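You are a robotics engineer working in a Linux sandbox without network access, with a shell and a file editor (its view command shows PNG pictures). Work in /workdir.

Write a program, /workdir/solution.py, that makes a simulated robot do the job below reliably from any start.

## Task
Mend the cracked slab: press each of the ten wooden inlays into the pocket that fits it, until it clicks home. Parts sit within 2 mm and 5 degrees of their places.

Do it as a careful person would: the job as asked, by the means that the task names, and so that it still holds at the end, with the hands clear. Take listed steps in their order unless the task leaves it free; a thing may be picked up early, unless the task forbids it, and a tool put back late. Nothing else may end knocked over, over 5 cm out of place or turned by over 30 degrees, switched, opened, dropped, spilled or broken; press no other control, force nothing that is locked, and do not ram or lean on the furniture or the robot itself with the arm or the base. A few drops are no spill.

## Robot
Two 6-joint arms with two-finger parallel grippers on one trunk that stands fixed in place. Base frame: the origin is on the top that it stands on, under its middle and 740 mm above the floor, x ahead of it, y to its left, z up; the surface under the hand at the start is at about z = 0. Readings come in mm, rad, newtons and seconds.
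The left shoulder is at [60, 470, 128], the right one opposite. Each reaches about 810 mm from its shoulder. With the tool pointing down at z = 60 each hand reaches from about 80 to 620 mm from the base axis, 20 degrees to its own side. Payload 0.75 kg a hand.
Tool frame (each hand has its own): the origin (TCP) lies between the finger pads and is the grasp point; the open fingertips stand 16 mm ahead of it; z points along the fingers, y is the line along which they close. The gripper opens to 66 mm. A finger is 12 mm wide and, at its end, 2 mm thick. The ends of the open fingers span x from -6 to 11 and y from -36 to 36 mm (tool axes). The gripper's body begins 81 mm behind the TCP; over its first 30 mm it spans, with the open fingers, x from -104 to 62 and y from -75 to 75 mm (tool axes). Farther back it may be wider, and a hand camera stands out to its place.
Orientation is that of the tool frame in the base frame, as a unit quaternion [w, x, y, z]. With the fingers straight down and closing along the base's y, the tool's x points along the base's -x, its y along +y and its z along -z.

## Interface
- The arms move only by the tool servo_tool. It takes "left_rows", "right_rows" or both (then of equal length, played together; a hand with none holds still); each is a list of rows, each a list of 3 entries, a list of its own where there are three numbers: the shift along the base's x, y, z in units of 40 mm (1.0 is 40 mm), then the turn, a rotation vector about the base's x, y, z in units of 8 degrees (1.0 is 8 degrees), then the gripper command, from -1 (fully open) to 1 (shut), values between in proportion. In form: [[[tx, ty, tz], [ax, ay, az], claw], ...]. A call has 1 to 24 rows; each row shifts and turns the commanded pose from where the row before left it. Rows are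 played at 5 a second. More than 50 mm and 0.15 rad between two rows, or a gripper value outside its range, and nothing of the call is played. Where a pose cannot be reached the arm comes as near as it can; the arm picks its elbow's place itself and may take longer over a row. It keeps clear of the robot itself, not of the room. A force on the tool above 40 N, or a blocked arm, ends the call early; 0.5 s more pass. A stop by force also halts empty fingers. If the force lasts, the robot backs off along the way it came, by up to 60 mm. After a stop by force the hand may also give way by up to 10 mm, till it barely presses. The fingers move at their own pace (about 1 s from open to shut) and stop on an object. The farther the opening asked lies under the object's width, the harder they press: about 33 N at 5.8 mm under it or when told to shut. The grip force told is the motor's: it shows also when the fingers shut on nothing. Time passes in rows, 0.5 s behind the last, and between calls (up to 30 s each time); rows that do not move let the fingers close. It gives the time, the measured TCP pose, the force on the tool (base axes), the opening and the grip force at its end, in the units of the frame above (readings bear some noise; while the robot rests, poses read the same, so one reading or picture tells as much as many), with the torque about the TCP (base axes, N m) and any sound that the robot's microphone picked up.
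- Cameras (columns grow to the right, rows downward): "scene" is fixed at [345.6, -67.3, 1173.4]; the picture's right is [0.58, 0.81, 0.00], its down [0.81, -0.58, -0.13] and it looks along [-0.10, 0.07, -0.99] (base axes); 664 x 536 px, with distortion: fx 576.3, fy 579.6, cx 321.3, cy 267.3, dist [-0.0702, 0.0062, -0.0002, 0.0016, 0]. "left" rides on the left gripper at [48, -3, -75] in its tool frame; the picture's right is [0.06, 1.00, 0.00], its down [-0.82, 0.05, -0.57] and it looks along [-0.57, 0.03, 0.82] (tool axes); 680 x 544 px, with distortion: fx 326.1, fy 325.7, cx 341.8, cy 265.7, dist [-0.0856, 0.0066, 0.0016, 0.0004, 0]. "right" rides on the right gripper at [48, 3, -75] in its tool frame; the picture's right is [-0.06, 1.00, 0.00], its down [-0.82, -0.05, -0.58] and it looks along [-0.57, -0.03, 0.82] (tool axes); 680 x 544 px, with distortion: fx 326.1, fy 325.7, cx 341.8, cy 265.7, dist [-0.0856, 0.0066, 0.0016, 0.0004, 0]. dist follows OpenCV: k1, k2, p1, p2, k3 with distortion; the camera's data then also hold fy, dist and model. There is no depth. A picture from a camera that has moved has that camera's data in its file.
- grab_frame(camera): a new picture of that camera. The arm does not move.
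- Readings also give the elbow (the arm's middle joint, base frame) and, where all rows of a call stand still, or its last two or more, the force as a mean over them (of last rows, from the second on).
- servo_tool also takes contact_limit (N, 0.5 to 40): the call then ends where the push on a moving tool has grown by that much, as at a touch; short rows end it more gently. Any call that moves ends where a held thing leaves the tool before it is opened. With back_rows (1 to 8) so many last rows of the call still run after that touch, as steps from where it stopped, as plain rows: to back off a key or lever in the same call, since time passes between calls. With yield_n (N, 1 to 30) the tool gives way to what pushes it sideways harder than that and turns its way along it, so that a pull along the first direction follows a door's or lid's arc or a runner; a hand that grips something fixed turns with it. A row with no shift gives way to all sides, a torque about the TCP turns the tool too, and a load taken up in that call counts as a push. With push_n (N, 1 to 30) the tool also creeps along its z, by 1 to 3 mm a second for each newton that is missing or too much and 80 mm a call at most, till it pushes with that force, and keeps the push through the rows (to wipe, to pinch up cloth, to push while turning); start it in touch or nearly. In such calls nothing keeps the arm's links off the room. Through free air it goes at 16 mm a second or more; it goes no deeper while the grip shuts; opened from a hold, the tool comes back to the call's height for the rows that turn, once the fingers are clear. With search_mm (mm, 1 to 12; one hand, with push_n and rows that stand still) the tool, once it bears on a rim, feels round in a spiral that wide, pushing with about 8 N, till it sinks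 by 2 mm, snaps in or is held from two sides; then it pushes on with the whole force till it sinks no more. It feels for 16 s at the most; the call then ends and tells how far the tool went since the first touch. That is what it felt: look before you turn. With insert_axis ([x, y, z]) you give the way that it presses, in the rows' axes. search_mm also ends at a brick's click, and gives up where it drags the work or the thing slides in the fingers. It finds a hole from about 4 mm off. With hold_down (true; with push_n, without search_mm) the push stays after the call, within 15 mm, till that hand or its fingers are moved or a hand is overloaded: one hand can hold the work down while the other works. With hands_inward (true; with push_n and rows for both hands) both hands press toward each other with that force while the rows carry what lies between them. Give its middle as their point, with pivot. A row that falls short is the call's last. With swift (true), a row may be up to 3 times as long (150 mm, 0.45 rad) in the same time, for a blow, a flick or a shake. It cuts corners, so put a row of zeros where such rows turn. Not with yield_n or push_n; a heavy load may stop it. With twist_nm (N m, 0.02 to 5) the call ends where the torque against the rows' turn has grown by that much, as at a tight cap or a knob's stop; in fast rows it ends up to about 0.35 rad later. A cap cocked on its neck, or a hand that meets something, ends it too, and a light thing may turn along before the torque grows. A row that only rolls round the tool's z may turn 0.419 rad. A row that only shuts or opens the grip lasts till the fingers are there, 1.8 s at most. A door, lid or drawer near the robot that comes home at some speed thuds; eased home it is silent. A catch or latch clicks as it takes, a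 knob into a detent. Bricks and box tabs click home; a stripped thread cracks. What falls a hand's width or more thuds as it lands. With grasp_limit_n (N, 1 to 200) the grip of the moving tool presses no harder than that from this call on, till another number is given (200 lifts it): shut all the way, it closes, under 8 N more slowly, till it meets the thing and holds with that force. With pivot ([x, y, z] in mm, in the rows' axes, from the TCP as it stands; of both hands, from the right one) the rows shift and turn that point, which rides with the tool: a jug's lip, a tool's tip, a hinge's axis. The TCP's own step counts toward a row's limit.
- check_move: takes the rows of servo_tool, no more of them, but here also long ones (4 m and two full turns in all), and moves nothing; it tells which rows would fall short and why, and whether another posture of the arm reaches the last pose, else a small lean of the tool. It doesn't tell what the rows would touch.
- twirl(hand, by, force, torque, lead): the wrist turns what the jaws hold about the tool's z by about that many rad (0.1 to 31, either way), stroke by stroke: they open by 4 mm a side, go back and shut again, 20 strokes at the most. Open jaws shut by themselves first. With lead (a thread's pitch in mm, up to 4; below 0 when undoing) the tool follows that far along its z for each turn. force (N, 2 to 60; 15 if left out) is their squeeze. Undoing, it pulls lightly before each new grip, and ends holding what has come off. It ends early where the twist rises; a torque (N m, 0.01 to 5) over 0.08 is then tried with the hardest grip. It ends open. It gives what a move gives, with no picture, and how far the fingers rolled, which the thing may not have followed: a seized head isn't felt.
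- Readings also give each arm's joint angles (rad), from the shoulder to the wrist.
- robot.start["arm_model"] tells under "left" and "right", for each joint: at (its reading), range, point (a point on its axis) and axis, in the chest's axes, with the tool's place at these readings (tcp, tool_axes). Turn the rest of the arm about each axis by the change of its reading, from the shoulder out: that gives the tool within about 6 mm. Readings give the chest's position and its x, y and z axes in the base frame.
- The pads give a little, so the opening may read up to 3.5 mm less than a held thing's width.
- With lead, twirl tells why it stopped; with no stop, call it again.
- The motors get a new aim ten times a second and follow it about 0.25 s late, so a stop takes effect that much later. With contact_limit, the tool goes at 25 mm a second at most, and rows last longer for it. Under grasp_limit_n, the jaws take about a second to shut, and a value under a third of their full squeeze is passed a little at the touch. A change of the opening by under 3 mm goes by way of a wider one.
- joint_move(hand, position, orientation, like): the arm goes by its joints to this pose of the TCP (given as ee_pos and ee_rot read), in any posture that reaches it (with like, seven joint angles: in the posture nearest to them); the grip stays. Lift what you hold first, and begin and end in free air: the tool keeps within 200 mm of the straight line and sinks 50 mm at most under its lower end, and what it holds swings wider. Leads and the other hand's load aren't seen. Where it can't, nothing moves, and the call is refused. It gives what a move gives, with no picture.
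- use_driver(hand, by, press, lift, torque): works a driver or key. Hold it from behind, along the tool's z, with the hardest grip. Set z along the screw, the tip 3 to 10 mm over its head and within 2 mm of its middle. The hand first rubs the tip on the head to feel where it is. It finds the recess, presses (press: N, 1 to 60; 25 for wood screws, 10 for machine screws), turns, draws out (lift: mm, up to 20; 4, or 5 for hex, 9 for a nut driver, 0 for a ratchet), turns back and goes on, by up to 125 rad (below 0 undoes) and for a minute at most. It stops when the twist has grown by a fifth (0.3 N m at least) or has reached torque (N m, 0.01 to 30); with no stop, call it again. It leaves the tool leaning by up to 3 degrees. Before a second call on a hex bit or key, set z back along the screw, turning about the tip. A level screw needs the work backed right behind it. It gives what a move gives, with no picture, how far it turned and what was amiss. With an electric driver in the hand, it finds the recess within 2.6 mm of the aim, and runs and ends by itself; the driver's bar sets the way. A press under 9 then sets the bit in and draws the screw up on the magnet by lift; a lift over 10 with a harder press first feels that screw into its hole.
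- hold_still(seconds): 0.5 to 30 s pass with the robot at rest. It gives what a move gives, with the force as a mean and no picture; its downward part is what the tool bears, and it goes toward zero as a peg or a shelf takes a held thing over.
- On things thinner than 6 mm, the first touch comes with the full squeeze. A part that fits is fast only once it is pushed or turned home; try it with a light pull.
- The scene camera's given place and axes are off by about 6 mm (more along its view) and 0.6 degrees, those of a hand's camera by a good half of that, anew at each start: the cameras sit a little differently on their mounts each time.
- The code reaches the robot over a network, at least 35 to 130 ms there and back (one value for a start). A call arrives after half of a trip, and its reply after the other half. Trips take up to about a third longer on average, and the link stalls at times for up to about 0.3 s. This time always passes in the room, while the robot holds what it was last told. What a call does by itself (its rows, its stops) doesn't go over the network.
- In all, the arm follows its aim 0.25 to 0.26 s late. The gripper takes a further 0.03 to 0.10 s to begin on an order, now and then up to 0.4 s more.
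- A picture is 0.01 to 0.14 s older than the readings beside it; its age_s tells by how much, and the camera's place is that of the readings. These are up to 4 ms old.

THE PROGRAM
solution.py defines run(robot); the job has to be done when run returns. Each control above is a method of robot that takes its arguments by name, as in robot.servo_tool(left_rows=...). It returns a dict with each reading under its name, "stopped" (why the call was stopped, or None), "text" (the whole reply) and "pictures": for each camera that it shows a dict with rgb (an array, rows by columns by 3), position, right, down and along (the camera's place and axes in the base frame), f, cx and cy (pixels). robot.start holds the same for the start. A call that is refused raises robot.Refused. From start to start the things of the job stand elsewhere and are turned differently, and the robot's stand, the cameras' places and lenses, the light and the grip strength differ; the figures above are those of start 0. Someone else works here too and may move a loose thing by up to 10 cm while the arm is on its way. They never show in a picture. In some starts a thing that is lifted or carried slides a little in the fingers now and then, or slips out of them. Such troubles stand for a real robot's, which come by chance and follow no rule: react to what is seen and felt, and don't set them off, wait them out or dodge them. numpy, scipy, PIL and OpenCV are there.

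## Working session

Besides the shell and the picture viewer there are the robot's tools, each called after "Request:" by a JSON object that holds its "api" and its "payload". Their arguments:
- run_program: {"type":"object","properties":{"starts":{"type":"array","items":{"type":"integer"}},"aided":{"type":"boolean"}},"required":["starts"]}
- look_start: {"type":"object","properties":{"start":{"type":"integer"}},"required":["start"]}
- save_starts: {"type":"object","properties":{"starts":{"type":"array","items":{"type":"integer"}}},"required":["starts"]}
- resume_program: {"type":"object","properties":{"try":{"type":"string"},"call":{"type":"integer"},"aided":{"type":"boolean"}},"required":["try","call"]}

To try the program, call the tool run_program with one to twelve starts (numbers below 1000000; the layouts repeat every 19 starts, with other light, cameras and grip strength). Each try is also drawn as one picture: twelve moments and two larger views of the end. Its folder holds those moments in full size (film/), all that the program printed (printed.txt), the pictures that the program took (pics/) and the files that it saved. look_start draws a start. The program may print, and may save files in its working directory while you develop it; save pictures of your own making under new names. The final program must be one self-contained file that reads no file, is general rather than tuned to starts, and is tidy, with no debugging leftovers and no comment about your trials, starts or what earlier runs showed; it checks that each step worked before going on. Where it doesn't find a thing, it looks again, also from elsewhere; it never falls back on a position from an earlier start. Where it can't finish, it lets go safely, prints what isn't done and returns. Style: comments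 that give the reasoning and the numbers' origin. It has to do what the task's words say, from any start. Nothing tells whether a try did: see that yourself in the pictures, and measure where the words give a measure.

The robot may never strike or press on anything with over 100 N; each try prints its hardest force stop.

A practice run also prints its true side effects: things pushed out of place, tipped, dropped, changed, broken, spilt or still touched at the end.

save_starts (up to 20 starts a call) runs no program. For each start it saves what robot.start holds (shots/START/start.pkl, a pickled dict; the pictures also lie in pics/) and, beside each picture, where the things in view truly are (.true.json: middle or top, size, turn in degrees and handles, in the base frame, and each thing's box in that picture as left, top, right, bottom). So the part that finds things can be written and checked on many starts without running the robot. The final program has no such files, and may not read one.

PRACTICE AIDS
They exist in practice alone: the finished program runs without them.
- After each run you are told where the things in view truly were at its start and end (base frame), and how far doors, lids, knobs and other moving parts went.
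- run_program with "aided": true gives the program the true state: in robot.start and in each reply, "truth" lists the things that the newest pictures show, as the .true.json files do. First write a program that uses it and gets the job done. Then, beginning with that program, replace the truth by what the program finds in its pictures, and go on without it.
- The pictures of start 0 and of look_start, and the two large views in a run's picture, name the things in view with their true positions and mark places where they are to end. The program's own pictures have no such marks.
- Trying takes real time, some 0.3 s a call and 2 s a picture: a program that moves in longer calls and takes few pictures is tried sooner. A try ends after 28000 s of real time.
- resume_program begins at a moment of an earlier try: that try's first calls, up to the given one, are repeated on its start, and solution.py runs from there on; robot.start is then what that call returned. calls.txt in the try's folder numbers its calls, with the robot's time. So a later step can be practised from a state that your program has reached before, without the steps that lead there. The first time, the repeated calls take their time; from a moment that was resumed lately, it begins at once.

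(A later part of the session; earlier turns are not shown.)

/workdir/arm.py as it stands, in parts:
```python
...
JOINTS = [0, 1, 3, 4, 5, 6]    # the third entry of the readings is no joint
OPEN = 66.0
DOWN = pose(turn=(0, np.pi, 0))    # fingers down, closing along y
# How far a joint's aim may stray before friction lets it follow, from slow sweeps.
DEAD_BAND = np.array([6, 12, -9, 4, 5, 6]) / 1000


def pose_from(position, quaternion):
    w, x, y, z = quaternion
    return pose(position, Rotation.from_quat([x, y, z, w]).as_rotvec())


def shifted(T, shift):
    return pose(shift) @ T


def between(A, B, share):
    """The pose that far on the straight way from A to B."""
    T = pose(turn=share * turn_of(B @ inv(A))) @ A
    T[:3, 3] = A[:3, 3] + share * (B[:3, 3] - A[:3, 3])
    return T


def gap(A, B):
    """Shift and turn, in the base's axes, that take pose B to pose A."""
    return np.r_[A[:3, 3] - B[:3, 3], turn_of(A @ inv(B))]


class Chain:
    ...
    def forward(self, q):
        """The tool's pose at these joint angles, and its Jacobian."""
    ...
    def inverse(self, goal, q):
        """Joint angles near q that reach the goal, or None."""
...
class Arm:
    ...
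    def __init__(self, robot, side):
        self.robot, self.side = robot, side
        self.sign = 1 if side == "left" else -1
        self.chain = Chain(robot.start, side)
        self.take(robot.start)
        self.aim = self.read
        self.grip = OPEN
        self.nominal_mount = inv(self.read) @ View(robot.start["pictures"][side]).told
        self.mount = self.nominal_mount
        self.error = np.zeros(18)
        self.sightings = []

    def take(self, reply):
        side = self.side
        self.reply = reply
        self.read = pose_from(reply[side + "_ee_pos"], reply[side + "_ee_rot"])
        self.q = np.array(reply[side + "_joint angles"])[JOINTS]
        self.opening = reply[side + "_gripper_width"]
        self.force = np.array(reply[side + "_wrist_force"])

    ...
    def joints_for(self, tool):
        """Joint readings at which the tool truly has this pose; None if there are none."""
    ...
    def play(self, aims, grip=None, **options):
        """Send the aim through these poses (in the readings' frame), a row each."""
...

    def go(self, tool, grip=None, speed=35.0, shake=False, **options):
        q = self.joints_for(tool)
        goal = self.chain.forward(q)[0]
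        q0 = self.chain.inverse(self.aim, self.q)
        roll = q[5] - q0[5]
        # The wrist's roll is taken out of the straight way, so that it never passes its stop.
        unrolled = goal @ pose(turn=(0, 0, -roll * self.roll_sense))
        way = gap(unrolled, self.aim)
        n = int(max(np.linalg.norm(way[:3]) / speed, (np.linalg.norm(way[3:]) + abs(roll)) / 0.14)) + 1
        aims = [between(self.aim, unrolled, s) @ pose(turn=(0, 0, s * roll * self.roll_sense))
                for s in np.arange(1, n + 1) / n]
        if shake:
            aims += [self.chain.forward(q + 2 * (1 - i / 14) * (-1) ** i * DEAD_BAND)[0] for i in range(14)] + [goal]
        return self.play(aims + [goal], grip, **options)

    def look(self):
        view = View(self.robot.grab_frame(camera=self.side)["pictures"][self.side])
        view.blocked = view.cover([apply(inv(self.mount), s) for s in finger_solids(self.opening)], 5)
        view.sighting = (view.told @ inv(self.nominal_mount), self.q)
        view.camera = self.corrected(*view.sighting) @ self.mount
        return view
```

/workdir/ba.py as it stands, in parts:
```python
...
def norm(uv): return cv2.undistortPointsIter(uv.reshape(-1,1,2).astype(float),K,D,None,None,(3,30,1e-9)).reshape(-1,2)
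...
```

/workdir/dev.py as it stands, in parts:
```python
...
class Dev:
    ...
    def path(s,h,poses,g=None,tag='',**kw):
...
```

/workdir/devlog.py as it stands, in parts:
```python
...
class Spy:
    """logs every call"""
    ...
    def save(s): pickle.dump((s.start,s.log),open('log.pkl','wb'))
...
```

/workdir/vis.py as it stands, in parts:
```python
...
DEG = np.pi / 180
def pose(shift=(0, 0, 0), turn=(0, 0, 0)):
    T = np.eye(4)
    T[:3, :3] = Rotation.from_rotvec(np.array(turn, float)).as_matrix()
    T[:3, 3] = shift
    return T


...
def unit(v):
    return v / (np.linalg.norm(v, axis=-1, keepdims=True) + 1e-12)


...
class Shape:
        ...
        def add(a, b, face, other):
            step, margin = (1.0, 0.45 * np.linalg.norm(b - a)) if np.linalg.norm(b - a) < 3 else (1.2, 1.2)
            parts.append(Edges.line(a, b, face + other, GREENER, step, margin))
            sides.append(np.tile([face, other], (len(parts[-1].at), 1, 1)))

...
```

Request:
{"api": "run_program", "payload": {"starts": [3]}}

```text
start 3: the program ran to its end; ended at 637 s after 71 calls; force stops 0; side effects: none; picture: runs/009_start3/film.png
truly, at the start (base frame, mm): butterfly inlay middle [226.0, -440.0, 11.0], turned -122.0 degrees; butterfly inlay middle [258.0, 470.0, 11.0], turned -106.0 degrees; butterfly inlay middle [201.0, 293.0, 11.0], turned 168.0 degrees; butterfly inlay middle [425.0, -355.0, 11.0], turned 74.0 degrees; butterfly inlay middle [374.0, 328.0, 11.0], turned -83.0 degrees; butterfly inlay middle [501.0, -114.0, 11.0], turned -95.0 degrees; butterfly inlay middle [506.0, 88.0, 11.0], turned 13.0 degrees; round inlay middle [107.0, 166.0, 11.0], turned 13.0 degrees; round inlay middle [117.0, -237.0, 11.0], turned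 174.0 degrees; round inlay middle [345.0, -449.0, 11.0], turned 54.0 degrees; cracked slab middle [318.0, 0.0, 15.0], turned -90.0 degrees
truly, at the end (base frame, mm): butterfly inlay middle [226.0, -440.0, 11.0], turned -122.0 degrees; butterfly inlay middle [258.0, 470.0, 11.0], turned -106.0 degrees; butterfly inlay middle [201.0, 293.0, 11.0], turned 168.0 degrees; butterfly inlay middle [425.0, -355.0, 11.0], turned 74.0 degrees; butterfly inlay middle [374.0, 328.0, 11.0], turned -83.0 degrees; butterfly inlay middle [501.0, -114.0, 11.0], turned -95.0 degrees; butterfly inlay middle [506.0, 88.0, 11.0], turned 13.0 degrees; round inlay middle [107.0, 166.0, 11.0], turned 13.0 degrees; round inlay middle [117.0, -237.0, 11.0], turned 174.0 degrees; round inlay middle [345.0, -449.0, 11.0], turned 54.0 degrees; cracked slab middle [318.0, 0.0, 15.0], turned -90.0 degrees
 real 3.14 [ 328.  -121.7   89. ] aim-q [  4.06  11.27 -13.37   2.05   0.09   4.44] F [-3.54, -5.71, -0.51] [0.03, -0.01, 0.1]
hold4 513.2 real 5.01 [ 328.  -121.1   89.2] aim-q [  3.22  10.   -10.67   2.05  -1.34   5.6 ] F [-2.9, -4.62, -0.21] [0.04, 0.02, 0.11]
hold8 521.8 real 10.47 [ 328.  -120.    89.3] aim-q [ 1.54  9.13 -8.95  2.42  0.61  3.8 ] F [-1.88, -3.38, -0.01] [0.01, -0.04, 0.06]
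hold16 538.3 real 18.66 [ 327.8 -119.4   88.8] aim-q [ 0.35  7.45 -8.1   2.42  1.44  4.61] F [-1.0, -1.95, 0.28] [0.01, -0.02, 0.03]
step -0.8 539.1 real 1.46 [ 328.2 -121.2   88.2] aim-q [-6.05 -8.7  -0.59 -3.96 -2.72 -1.79] F None [-0.03, 0.03, -0.1]
hold2 541.7 real 2.10 [ 328.8 -122.1   88.5] aim-q [-3.72 -7.27 -1.75 -3.94 -2.99  0.53] F [4.31, 6.75, -0.53] [-0.04, 0.03, -0.09]
hold4 546.3 real 3.78 [ 328.8 -122.6   88.7] aim-q [-3.19 -4.05 -6.07 -3.57  0.91  0.94] F [3.63, 5.36, -0.63] [-0.07, 0.03, -0.08]
hold8 554.8 real 6.63 [ 329.1 -123.1   89.1] aim-q [-1.95 -2.93 -6.39 -3.57  0.11  2.18] F [2.71, 4.29, -0.72] [-0.02, 0.02, -0.05]
hold16 571.4 real 15.36 [ 329.4 -123.7   90.3] aim-q [-0.73  1.08 -8.38 -3.2   0.89  1.27] F [1.61, 2.73, -0.69] [0.0, -0.01, -0.06]
step 1 572.1 real 2.21 [ 326.4 -121.8   89.8] aim-q [  2.34  19.64 -21.63   3.23   4.38   6.6 ] F None [0.04, -0.06, 0.05]
hold2 574.7 real 2.61 [ 326.4 -121.4   90. ] aim-q [  2.34  19.86 -21.26   1.93   5.37   7.03] F [-3.36, -5.4, -0.48] [-0.02, 0.05, 0.03]
hold4 579.2 real 4.57 [ 326.4 -120.9   89.7] aim-q [  0.93  19.04 -21.05   3.61   7.2    5.06] F [-2.82, -4.64, 0.12] [-0.03, 0.01, 0.07]
hold8 587.8 real 7.76 [ 326.4 -120.    89.8] aim-q [ -0.31  16.91 -17.37   3.6    5.66   3.82] F [-2.06, -3.42, 0.12] [0.0, 0.0, 0.09]
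hold16 604.4 real 14.05 [ 326.2 -119.5   89.5] aim-q [ -1.36  15.7  -16.55   3.6    6.05   2.78] F [-1.14, -2.05, 0.35] [0.01, 0.06, 0.04]
step 0 605.1 real 1.76 [ 325.9 -119.7   89.4] aim-q [-7.46  2.9  -6.66 -0.8  -1.84 -3.19] F None [0.11, -0.09, -0.03]
hold2 607.7 real 2.27 [ 326.1 -120.1   89.3] aim-q [-6.38  1.64 -5.07 -1.18 -4.99 -1.99] F [0.43, 1.64, -0.32] [0.07, -0.05, -0.1]
hold4 612.2 real 3.65 [ 326.3 -120.4   89.3] aim-q [-5.6   2.01 -5.64 -1.18 -4.78 -1.22] F [0.35, 1.35, -0.27] [0.04, -0.02, -0.06]
hold8 620.8 real 6.33 [ 326.7 -121.1   89.5] aim-q [-3.91  3.22 -6.82 -1.17 -4.81 -1.53] F [0.06, 1.08, -0.39] [0.03, -0.03, -0.04]
hold16 637.3 real 8.68 [ 326.9 -121.7   89.8] aim-q [-2.73  4.67 -8.02 -1.16 -5.06 -0.34] F [0.01, 0.78, -0.24] [-0.02, -0.02, -0.03]
```

```bash
cd /workdir; cat runs/009_start3/printed.txt | head -55
```

```text
hold1 1.6 real 0.82 [ 319.2 -151.4  258.1] aim-q [ 0.87 -0.07 -0.26 -1.58 -0.94 -1.39] F [0.47, 0.7, 0.65] [0.05, -0.02, 0.02]
hold5 7.1 real 2.44 [ 319.2 -151.4  258.1] aim-q [ 0.87 -0.07 -0.26 -1.58 -0.94 -1.39] F [-0.28, -0.32, -0.34] [0.05, -0.02, 0.01]
hold30 37.7 real 13.16 [ 319.2 -151.6  258.1] aim-q [ 1.18  0.52 -1.08 -1.57 -0.7  -1.09] F [-0.09, -0.05, -0.12] [0.01, -0.04, 0.03]
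go 39.5 real 1.77 [ 329.1 -123.3   95.6] aim-q [  3.61  23.36 -16.51  -1.48   4.72   2.1 ] F None [-0.01, 0.1, 0.05]
hold1 41.0 real 0.77 [ 328.9 -123.3   95.2] aim-q [  3.24  23.32 -17.84  -1.47   6.1    1.74] F [0.67, -0.12, 2.34] [-0.04, 0.08, 0.08]
hold2 43.6 real 1.16 [ 328.7 -123.3   94.6] aim-q [  2.32  22.06 -18.01  -0.16   5.95   0.38] F [0.86, -0.11, 2.21] [-0.04, 0.07, 0.0]
hold4 48.1 real 2.77 [ 328.4 -123.4   93.9] aim-q [  1.36  21.13 -19.04   1.14   6.33   0.99] F [0.42, -0.44, 1.58] [-0.03, 0.07, 0.03]
hold8 56.7 real 3.90 [ 327.8 -123.7   92.7] aim-q [  1.42  20.94 -22.98  -0.54   9.23   1.61] F [-0.02, -0.66, 1.3] [-0.03, 0.06, 0.0]
hold16 73.2 real 9.19 [ 327.1 -123.5   91.5] aim-q [  0.03  18.69 -23.75  -0.92   9.44   0.35] F [-0.16, -0.79, 0.8] [0.0, 0.04, 0.03]
hold30 103.8 real 13.27 [ 326.5 -123.5   90.6] aim-q [ -0.89  17.08 -24.43  -1.3    8.93   1.56] F [-0.12, -0.61, 0.39] [0.0, -0.01, 0.04]
go 105.6 real 1.63 [328.9  17.7  86.4] aim-q [ -0.43  10.84 -32.19   1.93  17.85   1.54] F None [0.06, 0.05, 0.1]
hold1 107.2 real 0.76 [328.9  17.9  86.4] aim-q [ -0.6    9.81 -30.28   1.93  16.97   1.37] F [-5.45, -10.79, -1.47] [0.08, 0.04, 0.06]
hold2 109.8 real 1.09 [328.9  18.1  86.4] aim-q [ -0.77   8.78 -28.36   1.93  16.08   1.2 ] F [-4.89, -9.62, -1.16] [0.04, 0.03, 0.05]
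hold4 114.3 real 2.47 [329.   18.2  86.3] aim-q [ -0.7    7.97 -27.18   1.93  15.71   1.27] F [-3.98, -7.9, -1.0] [0.07, 0.03, 0.02]
hold8 122.9 real 3.44 [328.9  18.6  86. ] aim-q [ -1.83   7.28 -26.91   3.68  17.09   0.11] F [-2.98, -5.88, -0.43] [0.06, -0.02, 0.03]
hold16 139.4 real 7.34 [328.6  19.1  85.2] aim-q [ -2.74   5.44 -26.16   3.68  18.17  -0.8 ] F [-1.73, -3.41, -0.07] [0.0, 0.04, 0.07]
hold30 170.0 real 13.00 [328.3  19.5  84.1] aim-q [ -3.27   0.86 -21.28   2.88  15.16  -1.31] F [-0.72, -1.48, 0.06] [-0.01, -0.01, 0.02]
go 175.2 real 3.07 [328.2  15.9  86.6] aim-q [  1.54 -28.31  41.01  -2.27 -57.39  -8.36] F None [0.0, 0.07, -0.07]
hold1 176.7 real 0.70 [328.2  15.9  86.5] aim-q [  1.54 -28.3   40.66  -2.27 -57.05  -8.36] F [-1.47, -2.39, 0.4] [0.02, 0.09, -0.09]
hold2 179.3 real 1.11 [328.2  16.   86.3] aim-q [  1.45 -28.87  41.05  -2.27 -56.88  -8.45] F [-1.43, -2.52, 0.27] [-0.01, 0.06, -0.05]
hold4 183.8 real 2.60 [328.2  16.1  86.1] aim-q [  1.37 -29.43  41.44  -2.27 -56.71  -8.53] F [-1.56, -2.7, 0.28] [-0.02, 0.04, -0.04]
hold8 192.4 real 3.70 [328.1  16.1  85.5] aim-q [  1.2  -29.02  38.67  -2.23 -54.31  -6.53] F [-1.28, -2.11, 0.19] [0.0, 0.03, -0.04]
hold16 208.9 real 8.33 [328.1  16.   84.8] aim-q [  1.   -30.81  39.64  -1.44 -55.32  -6.7 ] F [-0.8, -1.42, 0.16] [-0.01, 0.02, -0.03]
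hold30 239.5 real 13.72 [328.   16.4  84. ] aim-q [  0.2  -35.18  45.15  -0.62 -58.29  -5.48] F [-0.45, -0.7, 0.09] [-0.01, 0.01, -0.06]
go 242.9 real 2.67 [ 398.2 -401.4   87.7] aim-q [ 10.69 -19.77  16.63 -14.76 -34.24  28.75] F None [0.03, 0.05, 0.07]
hold1 244.4 real 0.83 [ 398.  -401.5   87.7] aim-q [ 10.86 -19.13  15.78 -14.76 -34.04  28.92] F [5.93, 1.58, -0.64] [-0.02, 0.06, 0.07]
hold2 247.0 real 1.31 [ 397.8 -401.6   87.7] aim-q [ 11.03 -18.49  14.94 -14.75 -33.84  29.09] F [5.33, 1.14, -0.64] [0.04, 0.06, 0.05]
hold4 251.5 real 2.15 [ 397.6 -401.7   88. ] aim-q [ 11.2  -17.4   14.63 -14.74 -34.62  29.25] F [4.68, 0.94, -0.75] [0.02, 0.06, 0.01]
hold8 260.1 real 3.85 [ 397.3 -402.    88.3] aim-q [ 11.9  -15.9   13.77 -14.76 -35.26  27.13] F [3.41, 0.75, -0.73] [0.03, 0.03, 0.01]
hold16 276.6 real 7.89 [ 397.1 -402.4   88.6] aim-q [ 13.5  -13.58  11.89 -15.84 -33.96  26.38] F [2.03, 0.51, -0.78] [0.02, -0.01, 0.0]
hold30 307.2 real 14.91 [ 397.3 -402.8   89.7] aim-q [ 13.3  -10.06  11.51 -13.09 -33.38  24.98] F [0.95, 0.27, -0.54] [0.01, 0.0, 0.01]
go 311.6 real 5.28 [ 200.7 -352.4   96.1] aim-q [ 24.28  22.51   7.23 -11.97 -20.98  35.26] F None [0.03, -0.04, 0.06]
hold1 313.1 real 0.96 [ 200.5 -352.5   96. ] aim-q [ 24.01  23.2    6.4  -11.97 -20.84  34.99] F [3.94, 1.55, 0.17] [0.01, -0.02, 0.07]
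hold2 315.7 real 1.38 [ 200.2 -352.6   95.8] aim-q [ 23.39  24.02   5.13 -11.96 -20.37  34.38] F [3.65, 1.48, 0.14] [0.04, -0.05, 0.09]
hold4 320.2 real 2.48 [ 199.9 -352.5   95.6] aim-q [ 21.59  22.09   5.69 -11.62 -21.8   32.44] F [3.27, 1.15, -0.02] [0.06, -0.04, 0.07]
hold8 328.8 real 4.96 [ 199.3 -352.9   95.4] aim-q [ 21.2   24.6    3.3  -11.62 -21.91  32.05] F [2.42, 0.86, -0.24] [0.02, -0.02, 0.05]
hold16 345.3 real 10.27 [ 199.  -352.8   95.3] aim-q [ 19.72  25.09   2.6  -11.61 -21.69  30.56] F [1.28, -0.19, -0.12] [0.0, 0.01, 0.04]
hold30 375.9 real 20.54 [ 198.9 -352.6   95.4] aim-q [ 18.52  25.07   2.98 -11.6  -22.04  29.35] F [0.55, -0.27, -0.07] [0.02, -0.01, 0.03]
hold30 408.8 real 21.15 [ 328.5 -120.6   92.5] aim-q [-1.15  6.37 -1.1  -1.67 -6.49  1.4 ] F [-1.8, -3.08, 0.0] [0.04, 0.01, 0.04]
hold30 439.4 real 22.10 [ 328.2 -120.1   92. ] aim-q [-2.38  5.15 -0.96 -1.68 -5.4   0.17] F [-0.42, -0.94, 0.24] [0.04, 0.0, 0.02]
step 0.5 440.1 real 1.25 [ 328.6 -119.6   92. ] aim-q [ 0.49 10.89 -5.07  0.71 -0.24  2.91] F None [-0.03, 0.03, 0.07]
hold2 442.7 real 1.80 [ 328.4 -119.7   91.7] aim-q [ 0.27 11.2  -6.6   0.71  0.99  2.69] F [1.48, 1.37, 1.18] [-0.04, 0.01, 0.06]
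hold4 447.2 real 2.41 [ 328.  -119.8   91.3] aim-q [-0.87 10.78 -7.36  2.    0.58  1.13] F [1.26, 1.06, 0.84] [-0.06, 0.06, 0.08]
hold8 455.8 real 4.08 [ 327.6 -119.9   90.8] aim-q [-0.73 10.48 -8.66  0.32  0.96  1.82] F [0.76, 0.5, 0.68] [-0.04, 0.04, 0.07]
hold16 472.3 real 7.56 [ 327.3 -119.8   90. ] aim-q [-1.96  8.91 -9.05  1.6   1.34  0.17] F [0.41, 0.11, 0.36] [0.0, 0.01, 0.04]
step -0.5 473.1 real 1.30 [ 327.5 -119.9   89.9] aim-q [-6.91 -2.33 -1.58 -3.68 -1.31 -2.35] F None [-0.05, 0.02, -0.07]
hold2 475.7 real 1.27 [ 327.6 -120.3   89.8] aim-q [-6.73 -2.63 -1.46 -2.39 -2.71 -2.6 ] F [2.67, 4.54, 0.55] [-0.08, 0.07, -0.04]
hold4 480.2 real 2.79 [ 327.5 -120.9   89.9] aim-q [-6.08 -0.83 -3.92 -2.39 -2.05 -3.95] F [2.0, 3.64, 0.24] [-0.06, 0.04, -0.08]
hold8 488.8 real 4.27 [ 327.6 -121.5   89.9] aim-q [-5.07  0.47 -5.95 -2.39 -1.33 -2.94] F [1.43, 2.72, 0.14] [-0.06, 0.04, -0.06]
hold16 505.3 real 10.96 [ 328.2 -122.2   90.3] aim-q [-3.02  1.51 -6.15 -2.38 -2.17 -0.89] F [0.78, 1.63, -0.19] [0.0, 0.01, -0.04]
step 0.8 506.1 real 1.67 [ 327.9 -122.2   89.4] aim-q [  4.57  13.15 -14.89   2.05  -0.28   4.95] F None [0.09, -0.03, 0.08]
hold2 508.7 real 3.14 [ 328.  -121.7   89. ] aim-q [  4.06  11.27 -13.37   2.05   0.09   4.44] F [-3.54, -5.71, -0.51] [0.03, -0.01, 0.1]
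hold4 513.2 real 5.01 [ 328.  -121.1   89.2] aim-q [  3.22  10.   -10.67   2.05  -1.34   5.6 ] F [-2.9, -4.62, -0.21] [0.04, 0.02, 0.11]
hold8 521.8 real 10.47 [ 328.  -120.    89.3] aim-q [ 1.54  9.13 -8.95  2.42  0.61  3.8 ] F [-1.88, -3.38, -0.01] [0.01, -0.04, 0.06]
hold16 538.3 real 18.66 [ 327.8 -119.4   88.8] aim-q [ 0.35  7.45 -8.1   2.42  1.44  4.61] F [-1.0, -1.95, 0.28] [0.01, -0.02, 0.03]
```

```bash
cd /workdir; cat > solution.py <<'E'
import sys; sys.path.insert(0,'/workdir')
from arm import *
from devlog import *
import time
np.set_printoptions(precision=2,suppress=True,linewidth=160)
def hand(xyz,yaw=0,tilt=0,roll=0): return pose(xyz,(0,0,yaw*DEG))@pose(turn=(roll*DEG,tilt*DEG,0))@DOWN
def run(robot):
    robot=Spy(robot,False)
    try: job(robot)
    finally: robot.save()
def job(robot):
    A=Arm(robot,'right')
    a0=A.aim.copy(); u=unit(np.r_[a0[:2,3]-A.chain.points[0,:2],0]); t=np.cross((0,0,1),u)
    for name,d,vals in (('rad',u,np.r_[0:1.6:.25,1.25:-1.6:-.25,-1.25:.1:.25]),('z',np.array([0,0,1.]),np.r_[0:3.1:.5,2.5:-3.1:-.5,-2.5:.1:.5])):
        for s in vals:
            A.play([shifted(a0,s*d)]*4); F=np.array(A.reply.get('right_mean force'))
            print(name,s,A.reply['clock'],(A.read[:3,3]-a0[:3,3])@np.c_[u,t,(0,0,1)],'F',F@np.c_[u,t,(0,0,1)],A.reply['right_joint angles'])
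E
python3 -c "
import pickle,numpy as np
for s in range(19):
    d=pickle.load(open(f'/workdir/shots/{s}/start.pkl','rb')); print(d['left_ee_pos'],d['left_ee_rot'],d['right_ee_pos'],d['right_ee_rot'],d['chest position'])
print(d['pictures']['right']['position'],d['pictures']['right']['right'])
"
```

```text
[316.7, 157.9, 253.5] [-0.006, 0.002, 1.0, 0.008] [337.3, -97.7, 216.2] [-0.008, -0.004, 1.0, -0.008] [-0.0, 0.2, 127.8]
[331.3, 119.4, 217.0] [-0.005, 0.003, 1.0, 0.007] [335.2, -106.7, 216.2] [-0.007, -0.004, 1.0, -0.009] [-0.1, 0.1, 127.8]
[397.7, 307.4, 243.1] [-0.009, 0.001, 1.0, 0.004] [287.2, -6.6, 215.4] [-0.005, -0.004, 1.0, -0.01] [0.1, -0.1, 128.0]
[320.9, 149.6, 254.1] [-0.007, 0.001, 1.0, 0.009] [319.3, -151.2, 258.2] [-0.004, -0.003, 1.0, -0.009] [0.0, 0.1, 127.9]
[329.7, 125.7, 216.8] [-0.007, 0.003, 1.0, 0.008] [322.4, -143.9, 264.0] [-0.007, -0.003, 1.0, -0.007] [0.0, 0.0, 127.9]
[331.1, 120.5, 216.2] [-0.008, 0.003, 1.0, 0.01] [321.7, -145.0, 251.3] [-0.006, -0.004, 1.0, -0.008] [0.2, -0.1, 127.9]
[327.7, 131.3, 216.6] [-0.007, 0.002, 1.0, 0.009] [309.0, -169.5, 241.6] [-0.007, -0.003, 1.0, -0.007] [0.1, -0.2, 128.0]
[336.3, 106.6, 216.1] [-0.007, 0.003, 1.0, 0.009] [321.1, -144.2, 216.7] [-0.007, -0.004, 1.0, -0.009] [-0.1, 0.0, 127.9]
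[360.8, 209.8, 217.4] [-0.008, 0.002, 1.0, 0.006] [334.9, -107.2, 247.7] [-0.006, -0.004, 1.0, -0.009] [-0.1, -0.1, 128.0]
[334.2, 114.3, 265.2] [-0.007, 0.002, 1.0, 0.009] [319.2, -150.3, 248.9] [-0.007, -0.004, 1.0, -0.007] [-0.0, 0.2, 128.0]
[275.0, 89.5, 274.9] [-0.005, 0.002, 1.0, 0.01] [321.6, -143.6, 217.3] [-0.006, -0.003, 1.0, -0.008] [-0.0, -0.0, 127.9]
[290.8, 201.9, 283.6] [-0.007, 0.002, 1.0, 0.007] [329.6, -122.5, 216.3] [-0.007, -0.004, 1.0, -0.009] [0.1, -0.1, 128.0]
[411.9, 404.4, 270.2] [-0.01, 0.0, 1.0, 0.003] [287.2, -13.4, 215.0] [-0.006, -0.003, 1.0, -0.01] [-0.2, -0.0, 128.1]
[307.5, 176.2, 287.4] [-0.007, 0.002, 1.0, 0.009] [327.3, -129.1, 216.8] [-0.007, -0.004, 1.0, -0.009] [-0.1, 0.0, 128.2]
[318.8, 331.1, 303.7] [-0.009, 0.002, 1.0, 0.004] [348.9, -37.4, 215.2] [-0.007, -0.004, 1.0, -0.01] [0.0, -0.0, 128.0]
[307.1, 175.2, 249.0] [-0.005, 0.001, 1.0, 0.008] [338.2, -94.4, 216.2] [-0.007, -0.005, 1.0, -0.009] [-0.1, 0.3, 128.0]
[320.3, 268.6, 301.4] [-0.009, 0.002, 1.0, 0.005] [338.6, -93.4, 216.2] [-0.007, -0.004, 1.0, -0.009] [-0.0, 0.1, 127.9]
[348.9, 230.0, 217.1] [-0.008, 0.002, 1.0, 0.007] [336.1, -102.6, 216.2] [-0.007, -0.005, 1.0, -0.009] [0.0, -0.0, 127.9]
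[275.9, 223.3, 303.0] [-0.006, 0.001, 1.0, 0.008] [345.3, -64.4, 215.7] [-0.007, -0.005, 1.0, -0.009] [0.1, 0.0, 127.8]
[298.9 -59.7 291.1] [ 0.0541  0.9984 -0.0178]
```

Request:
{"api": "run_program", "payload": {"starts": [3]}}

```text
start 3: the program ran to its end; ended at 69 s after 50 calls; force stops 0; side effects: none; picture: runs/010_start3/film.png
truly, at the start (base frame, mm): butterfly inlay middle [226.0, -440.0, 11.0], turned -122.0 degrees; butterfly inlay middle [258.0, 470.0, 11.0], turned -106.0 degrees; butterfly inlay middle [201.0, 293.0, 11.0], turned 168.0 degrees; butterfly inlay middle [425.0, -355.0, 11.0], turned 74.0 degrees; butterfly inlay middle [374.0, 328.0, 11.0], turned -83.0 degrees; butterfly inlay middle [501.0, -114.0, 11.0], turned -95.0 degrees; butterfly inlay middle [506.0, 88.0, 11.0], turned 13.0 degrees; round inlay middle [107.0, 166.0, 11.0], turned 13.0 degrees; round inlay middle [117.0, -237.0, 11.0], turned 174.0 degrees; round inlay middle [345.0, -449.0, 11.0], turned 54.0 degrees; cracked slab middle [318.0, 0.0, 15.0], turned -90.0 degrees
truly, at the end (base frame, mm): butterfly inlay middle [226.0, -440.0, 11.0], turned -122.0 degrees; butterfly inlay middle [258.0, 470.0, 11.0], turned -106.0 degrees; butterfly inlay middle [201.0, 293.0, 11.0], turned 168.0 degrees; butterfly inlay middle [425.0, -355.0, 11.0], turned 74.0 degrees; butterfly inlay middle [374.0, 328.0, 11.0], turned -83.0 degrees; butterfly inlay middle [501.0, -114.0, 11.0], turned -95.0 degrees; butterfly inlay middle [506.0, 88.0, 11.0], turned 13.0 degrees; round inlay middle [107.0, 166.0, 11.0], turned 13.0 degrees; round inlay middle [117.0, -237.0, 11.0], turned 174.0 degrees; round inlay middle [345.0, -449.0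, 11.0], turned 54.0 degrees; cracked slab middle [318.0, 0.0, 15.0], turned -90.0 degrees
885]
z 0.0 35.6 [-0.22 -0.05 -0.1 ] F [-3.39 -0.09 -2.04] [0.89, 0.202, 0.0, 1.208, -0.003, 1.752, 0.885]
z 0.5 36.9 [-0.72 -0.07  0.2 ] F [-5.74 -0.33 -3.52] [0.89, 0.202, 0.0, 1.206, -0.003, 1.756, 0.885]
z 1.0 38.3 [-0.49  0.12  1.1 ] F [-7.22 -0.15 -3.95] [0.89, 0.204, 0.0, 1.203, -0.003, 1.758, 0.885]
z 1.5 39.7 [-0.41  0.18  1.1 ] F [-4.03 -0.42 -2.39] [0.89, 0.204, 0.0, 1.203, -0.003, 1.758, 0.885]
z 2.0 41.0 [-0.41  0.18  1.1 ] F [-1.08 -0.26 -0.56] [0.89, 0.204, 0.0, 1.203, -0.003, 1.758, 0.885]
z 2.5 42.4 [-0.77  0.15  1.2 ] F [-2.96  0.18 -2.06] [0.89, 0.204, 0.0, 1.201, -0.003, 1.759, 0.885]
z 3.0 43.8 [-0.63  0.14  1.3 ] F [-2.76 -0.03 -2.15] [0.89, 0.204, 0.0, 1.201, -0.003, 1.759, 0.885]
z 2.5 45.1 [-0.63  0.14  1.4 ] F [-2.13  0.15 -1.56] [0.89, 0.204, 0.0, 1.201, -0.003, 1.759, 0.885]
z 2.0 46.5 [-0.63  0.14  1.5 ] F [-2.02 -0.11 -1.69] [0.89, 0.204, 0.0, 1.201, -0.003, 1.759, 0.885]
z 1.5 47.9 [-0.63  0.14  1.5 ] F [ 0.5  -0.02  0.22] [0.89, 0.204, 0.0, 1.201, -0.003, 1.759, 0.885]
z 1.0 49.2 [0.01 0.14 1.4 ] F [ 2.51 -0.17  1.65] [0.89, 0.204, 0.0, 1.201, -0.003, 1.756, 0.885]
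z 0.5 50.6 [-0.06  0.08  1.3 ] F [ 2.24 -0.24  1.98] [0.89, 0.204, 0.0, 1.201, -0.003, 1.756, 0.885]
z 0.0 52.1 [-0.06  0.08  1.3 ] F [ 0.76 -0.18  0.91] [0.89, 0.204, 0.0, 1.201, -0.003, 1.756, 0.885]
z -0.5 53.5 [-0.06  0.08  1.2 ] F [0.53 0.29 0.94] [0.89, 0.204, 0.0, 1.201, -0.003, 1.756, 0.885]
z -1.0 54.8 [0.64 0.01 1.3 ] F [3.26 0.01 2.75] [0.89, 0.204, 0.0, 1.203, -0.003, 1.752, 0.885]
z -1.5 56.2 [ 1.06 -0.04  0.9 ] F [ 2.76 -0.01  2.57] [0.89, 0.204, 0.0, 1.204, -0.003, 1.749, 0.885]
z -2.0 57.6 [1.   0.04 0.5 ] F [2.41 0.13 2.56] [0.89, 0.204, 0.0, 1.204, -0.003, 1.749, 0.885]
z -2.5 59.0 [ 0.63 -0.14 -1.  ] F [3.41 0.21 2.99] [0.89, 0.204, 0.0, 1.21, -0.003, 1.747, 0.885]
z -3.0 60.3 [ 0.63 -0.14 -1.1 ] F [3.39 0.01 2.8 ] [0.89, 0.204, 0.0, 1.21, -0.003, 1.747, 0.885]
z -2.5 61.7 [ 0.49 -0.12 -1.3 ] F [3.29 0.01 2.53] [0.89, 0.204, 0.0, 1.211, -0.003, 1.747, 0.885]
z -2.0 63.0 [ 0.49 -0.12 -1.4 ] F [3.91 0.02 2.85] [0.89, 0.202, 0.0, 1.211, -0.003, 1.747, 0.885]
z -1.5 64.4 [ 0.34 -0.11 -1.5 ] F [3.45 0.23 2.73] [0.89, 0.202, 0.0, 1.211, -0.003, 1.745, 0.885]
z -1.0 65.8 [ 0.27 -0.17 -1.5 ] F [2.28 0.18 1.57] [0.89, 0.202, 0.0, 1.213, -0.003, 1.745, 0.885]
z -0.5 67.2 [ 0.27 -0.17 -1.6 ] F [2.4  0.12 1.04] [0.89, 0.202, 0.0, 1.213, -0.003, 1.747, 0.885]
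z 0.0 68.5 [-0.3  -0.11 -1.5 ] F [ 0.66  0.08 -0.32] [0.89, 0.202, 0.0, 1.213, -0.003, 1.749, 0.885]
```

```bash
cd /workdir; cat runs/010_start3/printed.txt
```

```text
rad 0.0 1.4 [-0.22 -0.05 -0.1 ] F [1.01 0.07 0.77] [0.89, 0.202, 0.0, 1.208, -0.003, 1.751, 0.885]
rad 0.25 2.7 [-0.22 -0.05 -0.1 ] F [-0.69 -0.04 -0.48] [0.89, 0.202, 0.0, 1.208, -0.003, 1.751, 0.885]
rad 0.5 4.1 [-0.22 -0.05 -0.1 ] F [-0.68 -0.14 -0.23] [0.89, 0.202, 0.0, 1.208, -0.003, 1.751, 0.885]
rad 0.75 5.5 [-1.06  0.04  0.2 ] F [-3.24  0.03 -2.53] [0.89, 0.202, 0.0, 1.208, -0.003, 1.756, 0.885]
rad 1.0 6.8 [-0.37 -0.17  1.1 ] F [-6.94  0.02 -3.79] [0.89, 0.202, 0.0, 1.203, -0.003, 1.758, 0.883]
rad 1.25 8.2 [-0.23 -0.19  1.2 ] F [-5.99 -0.23 -2.7 ] [0.89, 0.202, 0.0, 1.203, -0.003, 1.758, 0.883]
rad 1.5 9.6 [-0.09 -0.2   1.3 ] F [-5.58  0.35 -2.75] [0.89, 0.202, 0.0, 1.203, -0.003, 1.758, 0.883]
rad 1.25 10.9 [ 0.2  -0.09  1.5 ] F [-3.96 -0.22 -1.3 ] [0.89, 0.202, 0.0, 1.201, -0.003, 1.754, 0.885]
rad 1.0 12.3 [ 0.27 -0.17  1.4 ] F [-1.84  0.11 -0.2 ] [0.89, 0.204, 0.0, 1.201, -0.003, 1.754, 0.883]
rad 0.75 13.7 [ 0.2  -0.09  1.5 ] F [-4.67  0.3  -2.35] [0.89, 0.204, 0.0, 1.201, -0.003, 1.756, 0.883]
rad 0.5 15.0 [ 0.2  -0.09  1.4 ] F [-0.67 -0.04 -0.18] [0.89, 0.204, 0.0, 1.201, -0.003, 1.756, 0.885]
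rad 0.25 16.4 [ 0.27 -0.17  1.4 ] F [-0.5   0.15 -0.09] [0.89, 0.204, 0.0, 1.201, -0.003, 1.756, 0.885]
rad 0.0 17.8 [ 0.13 -0.16  1.2 ] F [3.5  0.45 2.67] [0.89, 0.204, 0.0, 1.203, -0.003, 1.756, 0.885]
rad -0.25 19.1 [ 0.13 -0.16  1.  ] F [4.18 0.03 2.87] [0.89, 0.204, 0.0, 1.203, -0.003, 1.754, 0.885]
rad -0.5 20.5 [0.  0.  0.7] F [ 4.1  -0.13  2.44] [0.89, 0.204, 0.0, 1.203, -0.003, 1.754, 0.885]
rad -0.75 21.9 [-0.08 -0.06  0.6 ] F [ 3.88 -0.3   2.45] [0.89, 0.204, 0.0, 1.204, -0.003, 1.754, 0.885]
rad -1.0 23.2 [-0.28  0.03  0.1 ] F [5.55 0.28 2.85] [0.89, 0.202, 0.0, 1.206, -0.003, 1.754, 0.885]
rad -1.25 24.6 [-0.28  0.03  0.  ] F [4.21 0.14 2.66] [0.89, 0.202, 0.0, 1.206, -0.003, 1.754, 0.885]
rad -1.5 26.0 [-0.36 -0.03  0.  ] F [3.8  0.14 2.33] [0.89, 0.202, 0.0, 1.208, -0.003, 1.754, 0.885]
rad -1.25 27.3 [-0.36 -0.03 -0.1 ] F [3.76 0.23 2.33] [0.89, 0.202, 0.0, 1.208, -0.003, 1.754, 0.885]
rad -1.0 28.7 [-0.36 -0.03 -0.2 ] F [ 3.54 -0.11  2.1 ] [0.89, 0.202, 0.0, 1.208, -0.003, 1.752, 0.885]
rad -0.75 30.1 [-0.44 -0.1  -0.3 ] F [ 4.17 -0.    2.63] [0.89, 0.202, 0.0, 1.21, -0.003, 1.752, 0.885]
rad -0.5 31.5 [-0.44 -0.1  -0.3 ] F [ 0.78 -0.15  0.45] [0.89, 0.202, 0.0, 1.21, -0.003, 1.752, 0.885]
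rad -0.25 32.8 [-0.36 -0.03 -0.3 ] F [ 0.16 -0.05  0.09] [0.89, 0.202, 0.0, 1.21, -0.003, 1.752, 0.885]
rad 0.0 34.2 [-0.36 -0.03 -0.2 ] F [-3.75 -0.28 -2.35] [0.89, 0.202, 0.0, 1.208, -0.003, 1.752, 0.885]
z 0.0 35.6 [-0.22 -0.05 -0.1 ] F [-3.39 -0.09 -2.04] [0.89, 0.202, 0.0, 1.208, -0.003, 1.752, 0.885]
z 0.5 36.9 [-0.72 -0.07  0.2 ] F [-5.74 -0.33 -3.52] [0.89, 0.202, 0.0, 1.206, -0.003, 1.756, 0.885]
z 1.0 38.3 [-0.49  0.12  1.1 ] F [-7.22 -0.15 -3.95] [0.89, 0.204, 0.0, 1.203, -0.003, 1.758, 0.885]
z 1.5 39.7 [-0.41  0.18  1.1 ] F [-4.03 -0.42 -2.39] [0.89, 0.204, 0.0, 1.203, -0.003, 1.758, 0.885]
z 2.0 41.0 [-0.41  0.18  1.1 ] F [-1.08 -0.26 -0.56] [0.89, 0.204, 0.0, 1.203, -0.003, 1.758, 0.885]
z 2.5 42.4 [-0.77  0.15  1.2 ] F [-2.96  0.18 -2.06] [0.89, 0.204, 0.0, 1.201, -0.003, 1.759, 0.885]
z 3.0 43.8 [-0.63  0.14  1.3 ] F [-2.76 -0.03 -2.15] [0.89, 0.204, 0.0, 1.201, -0.003, 1.759, 0.885]
z 2.5 45.1 [-0.63  0.14  1.4 ] F [-2.13  0.15 -1.56] [0.89, 0.204, 0.0, 1.201, -0.003, 1.759, 0.885]
z 2.0 46.5 [-0.63  0.14  1.5 ] F [-2.02 -0.11 -1.69] [0.89, 0.204, 0.0, 1.201, -0.003, 1.759, 0.885]
z 1.5 47.9 [-0.63  0.14  1.5 ] F [ 0.5  -0.02  0.22] [0.89, 0.204, 0.0, 1.201, -0.003, 1.759, 0.885]
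z 1.0 49.2 [0.01 0.14 1.4 ] F [ 2.51 -0.17  1.65] [0.89, 0.204, 0.0, 1.201, -0.003, 1.756, 0.885]
z 0.5 50.6 [-0.06  0.08  1.3 ] F [ 2.24 -0.24  1.98] [0.89, 0.204, 0.0, 1.201, -0.003, 1.756, 0.885]
z 0.0 52.1 [-0.06  0.08  1.3 ] F [ 0.76 -0.18  0.91] [0.89, 0.204, 0.0, 1.201, -0.003, 1.756, 0.885]
z -0.5 53.5 [-0.06  0.08  1.2 ] F [0.53 0.29 0.94] [0.89, 0.204, 0.0, 1.201, -0.003, 1.756, 0.885]
z -1.0 54.8 [0.64 0.01 1.3 ] F [3.26 0.01 2.75] [0.89, 0.204, 0.0, 1.203, -0.003, 1.752, 0.885]
z -1.5 56.2 [ 1.06 -0.04  0.9 ] F [ 2.76 -0.01  2.57] [0.89, 0.204, 0.0, 1.204, -0.003, 1.749, 0.885]
z -2.0 57.6 [1.   0.04 0.5 ] F [2.41 0.13 2.56] [0.89, 0.204, 0.0, 1.204, -0.003, 1.749, 0.885]
z -2.5 59.0 [ 0.63 -0.14 -1.  ] F [3.41 0.21 2.99] [0.89, 0.204, 0.0, 1.21, -0.003, 1.747, 0.885]
z -3.0 60.3 [ 0.63 -0.14 -1.1 ] F [3.39 0.01 2.8 ] [0.89, 0.204, 0.0, 1.21, -0.003, 1.747, 0.885]
z -2.5 61.7 [ 0.49 -0.12 -1.3 ] F [3.29 0.01 2.53] [0.89, 0.204, 0.0, 1.211, -0.003, 1.747, 0.885]
z -2.0 63.0 [ 0.49 -0.12 -1.4 ] F [3.91 0.02 2.85] [0.89, 0.202, 0.0, 1.211, -0.003, 1.747, 0.885]
z -1.5 64.4 [ 0.34 -0.11 -1.5 ] F [3.45 0.23 2.73] [0.89, 0.202, 0.0, 1.211, -0.003, 1.745, 0.885]
z -1.0 65.8 [ 0.27 -0.17 -1.5 ] F [2.28 0.18 1.57] [0.89, 0.202, 0.0, 1.213, -0.003, 1.745, 0.885]
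z -0.5 67.2 [ 0.27 -0.17 -1.6 ] F [2.4  0.12 1.04] [0.89, 0.202, 0.0, 1.213, -0.003, 1.747, 0.885]
z 0.0 68.5 [-0.3  -0.11 -1.5 ] F [ 0.66  0.08 -0.32] [0.89, 0.202, 0.0, 1.213, -0.003, 1.749, 0.885]
```

```bash
cd /workdir; python3 - <<'E'
s=open('arm.py').read()
s=s.replace("DEAD_BAND = np.array([6, 12, -9, 4, 5, 6]) / 1000","DEAD_BAND = np.array([5.5, 11, 7, 3, 3, 5]) / 1000")
s=s.replace("""        self.aim = self.read
        self.grip = OPEN
""","""        self.aim = self.read
        self.lead = np.zeros(6)    # how far each joint's aim is ahead of the joint
        self.grip = OPEN
""")
s=s.replace("""        self.q = np.array(reply[side + "_joint angles"])[JOINTS]
""","""        # The pose is told more finely than the joint angles are.
        q = np.array(reply[side + "_joint angles"])[JOINTS]
        T, J = self.chain.forward(q)
        self.q = q + np.clip(np.linalg.lstsq(J, gap(self.read, T), rcond=None)[0], -0.005, 0.005)
""")
a=s.index("    def go(self"); b=s.index("    def look(self")
s=s[:a]+'''    def drive(self, joints, grip=None, **options):
        """Move the aims through these joint angles, in free air.

        Sag and earlier stops leave the robot's aim unknown by some millimetres, so each
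        move starts afresh from the readings and from the lead that friction allows.
        """
        before, last = self.q, self.q + self.lead
        self.aim = self.chain.forward(last)[0]
        self.play([self.chain.forward(q)[0] for q in joints], grip, **options)
        stuck = np.clip(joints[-1] - self.q, -DEAD_BAND, DEAD_BAND)
        for q in joints:
            self.lead, last = np.clip(self.lead + q - last, -DEAD_BAND, DEAD_BAND), q
        self.lead = np.where(np.abs(self.q - before) > 2 * DEAD_BAND, self.lead, stuck)
        return self.reply

    def go(self, tool, grip=None, speed=35.0, **options):
        q = self.joints_for(tool)
        start, goal = self.chain.forward(self.q)[0], self.chain.forward(q)[0]
        roll = q[5] - self.q[5]
        # The wrist's roll is taken out of the straight way, so that it never passes its stop.
        unrolled = goal @ pose(turn=(0, 0, -roll * self.roll_sense))
        way = gap(unrolled, start)
        n = int(max(np.linalg.norm(way[:3]) / speed, (np.linalg.norm(way[3:]) + abs(roll)) / 0.12)) + 1
        joints, last, lead = [], self.q, self.lead
        for s in np.arange(1, n + 1) / n:
            q = self.chain.inverse(between(start, unrolled, s) @ pose(turn=(0, 0, s * roll * self.roll_sense)), last)
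            lead = np.where(np.abs(q - last) > 0.001, np.sign(q - last) * DEAD_BAND, lead)
            joints.append(q + lead)
            last = q
        return self.drive(joints + joints[-1:], grip, **options)

    def nudge(self, miss, tolerance, gain=0.8):
        """Take up a small miss of the tool (base axes) with as few joints as will do."""
        J = self.chain.forward(self.q)[1] / tolerance[:, None]
        miss = miss / tolerance
        best = None
        for moving in itertools.product((False, True), repeat=6):
            moving = np.array(moving)
            step = np.zeros(6)
            step[moving] = np.linalg.lstsq(J[:, moving], miss, rcond=None)[0]
            cost = ((miss - J @ step) ** 2).sum() + ((J[:, moving] * JITTER) ** 2).sum() + ((J * 0.15 * step) ** 2).sum()
            if best is None or cost < best[0]:
                best = cost, step
        step = best[1]
        q = self.q + gain * step + np.sign(step) * DEAD_BAND
        return self.drive([q, q])

'''+s[b:]
s=s.replace("def pose_from","JITTER = 0.0008\n\n\ndef pose_from",1)
open('arm.py','w').write(s)
E
cat > solution.py <<'E'
import sys; sys.path.insert(0,'/workdir')
from arm import *
from devlog import *
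import time
np.set_printoptions(precision=1,suppress=True,linewidth=160,floatmode='fixed')
def hand(xyz,yaw=0,tilt=0,roll=0): return pose(xyz,(0,0,yaw*DEG))@pose(turn=(roll*DEG,tilt*DEG,0))@DOWN
def run(robot):
    robot=Spy(robot,False)
    try: job(robot)
    finally: robot.save()
def job(robot):
    A=Arm(robot,'right'); U=np.r_[1,1,1,DEG,DEG,DEG]; tol=np.r_[.4,.4,.8,.6*DEG,.6*DEG,.35*DEG]
    for xyz,yaw in (((330,-120,90),0),((330,-20,90),180),((400,-400,90),80),((200,-300,90),0)):
        A.go(hand(np.add(xyz,(0,0,40)),yaw))
        for dz in (10,0,-3,-6):
            T=hand(np.add(xyz,(0,0,dz)),yaw); A.go(T); print('go',xyz,dz)
            for i in range(7):
                m=gap(T,A.tool); J=A.chain.forward(A.q)[1]; q0=A.q; l0=A.lead
                print('   miss',m/U,'dq',np.linalg.solve(J,m)*1000,'lead',A.lead*1000,'F',A.force,end=' ')
                if (np.abs(m)<tol).all(): print('ok'); break
                A.nudge(m,tol); print('aim+',(A.chain.inverse(A.aim,A.q)-q0)*1000,'moved',(A.q-q0)*1000)
E
```

```text
(no output)
```

Request:
{"api": "run_program", "payload": {"starts": [3]}}

```text
start 3: the program ran to its end; ended at 113 s after 103 calls; force stops 0; side effects: none; picture: runs/011_start3/film.png
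truly, at the start (base frame, mm): butterfly inlay middle [226.0, -440.0, 11.0], turned -122.0 degrees; butterfly inlay middle [258.0, 470.0, 11.0], turned -106.0 degrees; butterfly inlay middle [201.0, 293.0, 11.0], turned 168.0 degrees; butterfly inlay middle [425.0, -355.0, 11.0], turned 74.0 degrees; butterfly inlay middle [374.0, 328.0, 11.0], turned -83.0 degrees; butterfly inlay middle [501.0, -114.0, 11.0], turned -95.0 degrees; butterfly inlay middle [506.0, 88.0, 11.0], turned 13.0 degrees; round inlay middle [107.0, 166.0, 11.0], turned 13.0 degrees; round inlay middle [117.0, -237.0, 11.0], turned 174.0 degrees; round inlay middle [345.0, -449.0, 11.0], turned 54.0 degrees; cracked slab middle [318.0, 0.0, 15.0], turned -90.0 degrees
truly, at the end (base frame, mm): butterfly inlay middle [226.0, -440.0, 11.0], turned -122.0 degrees; butterfly inlay middle [258.0, 470.0, 11.0], turned -106.0 degrees; butterfly inlay middle [201.0, 293.0, 11.0], turned 168.0 degrees; butterfly inlay middle [425.0, -355.0, 11.0], turned 74.0 degrees; butterfly inlay middle [374.0, 328.0, 11.0], turned -83.0 degrees; butterfly inlay middle [501.0, -114.0, 11.0], turned -95.0 degrees; butterfly inlay middle [506.0, 88.0, 11.0], turned 13.0 degrees; round inlay middle [107.0, 166.0, 11.0], turned 13.0 degrees; round inlay middle [117.0, -237.0, 11.0], turned 174.0 degrees; round inlay middle [345.0, -449.0, 11.0], turned 54.0 degrees; cracked slab middle [318.0, 0.0, 15.0], turned -90.0 degrees
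.1  7.0 -0.2 -0.5  3.2 -2.7]
go (200, -300, 90) 0
   miss [-0.9  1.1  0.6  0.5  0.2  0.0] dq [-1.1 -2.8 -0.0  9.2 -0.9 -5.4] lead [-5.5  8.2  7.0 -3.0 -3.0 -5.0] F [ 1.1 -0.9  2.8] aim+ [  0.0 -13.2   0.0   9.4  -3.7  -8.0] moved [ -1.1 -10.1   1.6  11.5  -3.8  -2.5]
   miss [ 0.1 -0.5 -1.2 -0.5  0.2  0.2] dq [-0.0  7.4 -1.6 -2.2  3.0 -3.0] lead [ 1.1 -3.1 -1.6  3.0  0.1 -5.0] F [ 1.9 -0.1 -1.5] aim+ [ 0.0 15.8  0.0 -4.8  0.0 -7.4] moved [ 1.1  6.6 -0.2 -0.8  0.8  1.5]
   miss [ 0.4 -0.3  0.2 -0.1 -0.0  0.2] dq [-1.1  0.8 -1.4 -1.4  2.2 -4.4] lead [-1.1  9.3  0.2 -3.0 -0.8 -5.0] F [ 0.0 -2.0  0.5] ok
go (200, -300, 90) -3
   miss [ 0.7  0.3  1.3  0.1 -0.2 -0.3] dq [ 0.0 -3.1 -2.4 -2.0  1.4  7.0] lead [-5.5  7.9  4.6 -3.0 -3.0 -5.0] F [-0.3  0.8  2.2] aim+ [  0.0 -15.5  -0.0  -4.6  -4.7  10.6] moved [  2.0 -10.1   0.4  -6.2  -2.6  17.0]
   miss [-0.3  0.1 -0.8 -0.2  0.5  0.3] dq [ -2.0   7.0  -2.8   4.2   4.0 -10.1] lead [-2.0 -5.4 -0.4 -3.0 -2.0  5.0] F [ 2.2  2.2 -1.0] ok
go (200, -300, 90) -6
   miss [ 1.5 -0.9  1.2 -0.0 -0.5 -0.5] dq [-2.3 -5.2 -0.2 -7.1  0.3  9.2] lead [-5.5  5.8  6.7  3.0 -3.0 -5.0] F [-1.0  0.2  1.7] aim+ [ -7.3 -15.4   0.0  -8.6  -0.0  12.4] moved [  0.4 -17.8   2.7 -13.0   0.6  18.8]
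   miss [ 0.0  0.7 -2.0 -0.2  0.6  0.2] dq [-2.8 12.6 -2.9  6.0 -0.3 -9.7] lead [-5.5  2.4 -2.7 -3.0 -0.6  5.0] F [ 1.9  2.4 -0.5] aim+ [ 0.0 18.6  0.0  5.1 -6.6 -9.2] moved [ 1.2  8.7 -1.5  6.8 -4.9 -6.1]
   miss [ 0.4 -1.1 -0.5 -0.3  0.2 -0.0] dq [-3.9  4.0 -1.5 -0.8  4.7 -3.6] lead [-1.2 10.0  1.5  3.0 -1.7 -3.1] F [0.2 0.7 1.3] aim+ [-9.1 13.0 -0.0 -0.0  5.0 -8.6] moved [ -4.6   2.3   1.1   2.4   3.5 -15.8]
   miss [ 0.7  0.2  0.3 -0.1 -0.1 -0.6] dq [ 0.7  1.7 -2.6 -3.2  1.1 12.3] lead [-4.5 10.7 -1.1 -2.4  1.5 -5.0] F [-1.9  0.0 -0.5] aim+ [ -0.0 -11.8   0.0  -4.9  -5.1  13.9] moved [ 0.6 -8.7 -0.7 -7.8 -1.3 22.4]
   miss [-0.8  0.3 -1.8 -0.3  0.6  0.5] dq [  0.1  10.4  -1.9   4.6   2.5 -10.2] lead [-0.6 -3.1  0.7 -3.0 -3.0  5.0] F [ 2.8  1.0 -0.5] aim+ [  0.0  17.6  -0.0   6.7   0.0 -13.2] moved [ -0.2   6.6  -0.2   7.5   1.5 -17.8]
   miss [ 0.5 -0.1 -0.4 -0.2 -0.0 -0.3] dq [ 0.3  3.9 -1.7 -2.9  0.9  7.7] lead [ 0.2 11.0  0.2  3.0 -1.5 -5.0] F [0.0 0.0 1.0] aim+ [ 0.0 12.6  0.0 -5.1 -4.3 10.8] moved [ 0.2  7.0  0.6  0.3 -4.8  0.0]
   miss [ 0.3 -0.5  1.3 -0.1 -0.1 -0.3] dq [ 0.1 -3.2 -2.3 -3.3  5.7  7.7] lead [-0.2  5.6 -0.6 -3.0  0.5  5.0] F [-0.9 -1.0  0.9] aim+ [  0.0 -15.5   0.0  -5.5   4.9  11.1] moved [ -1.6 -10.5  -0.7  -5.6   4.6  11.2]
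```

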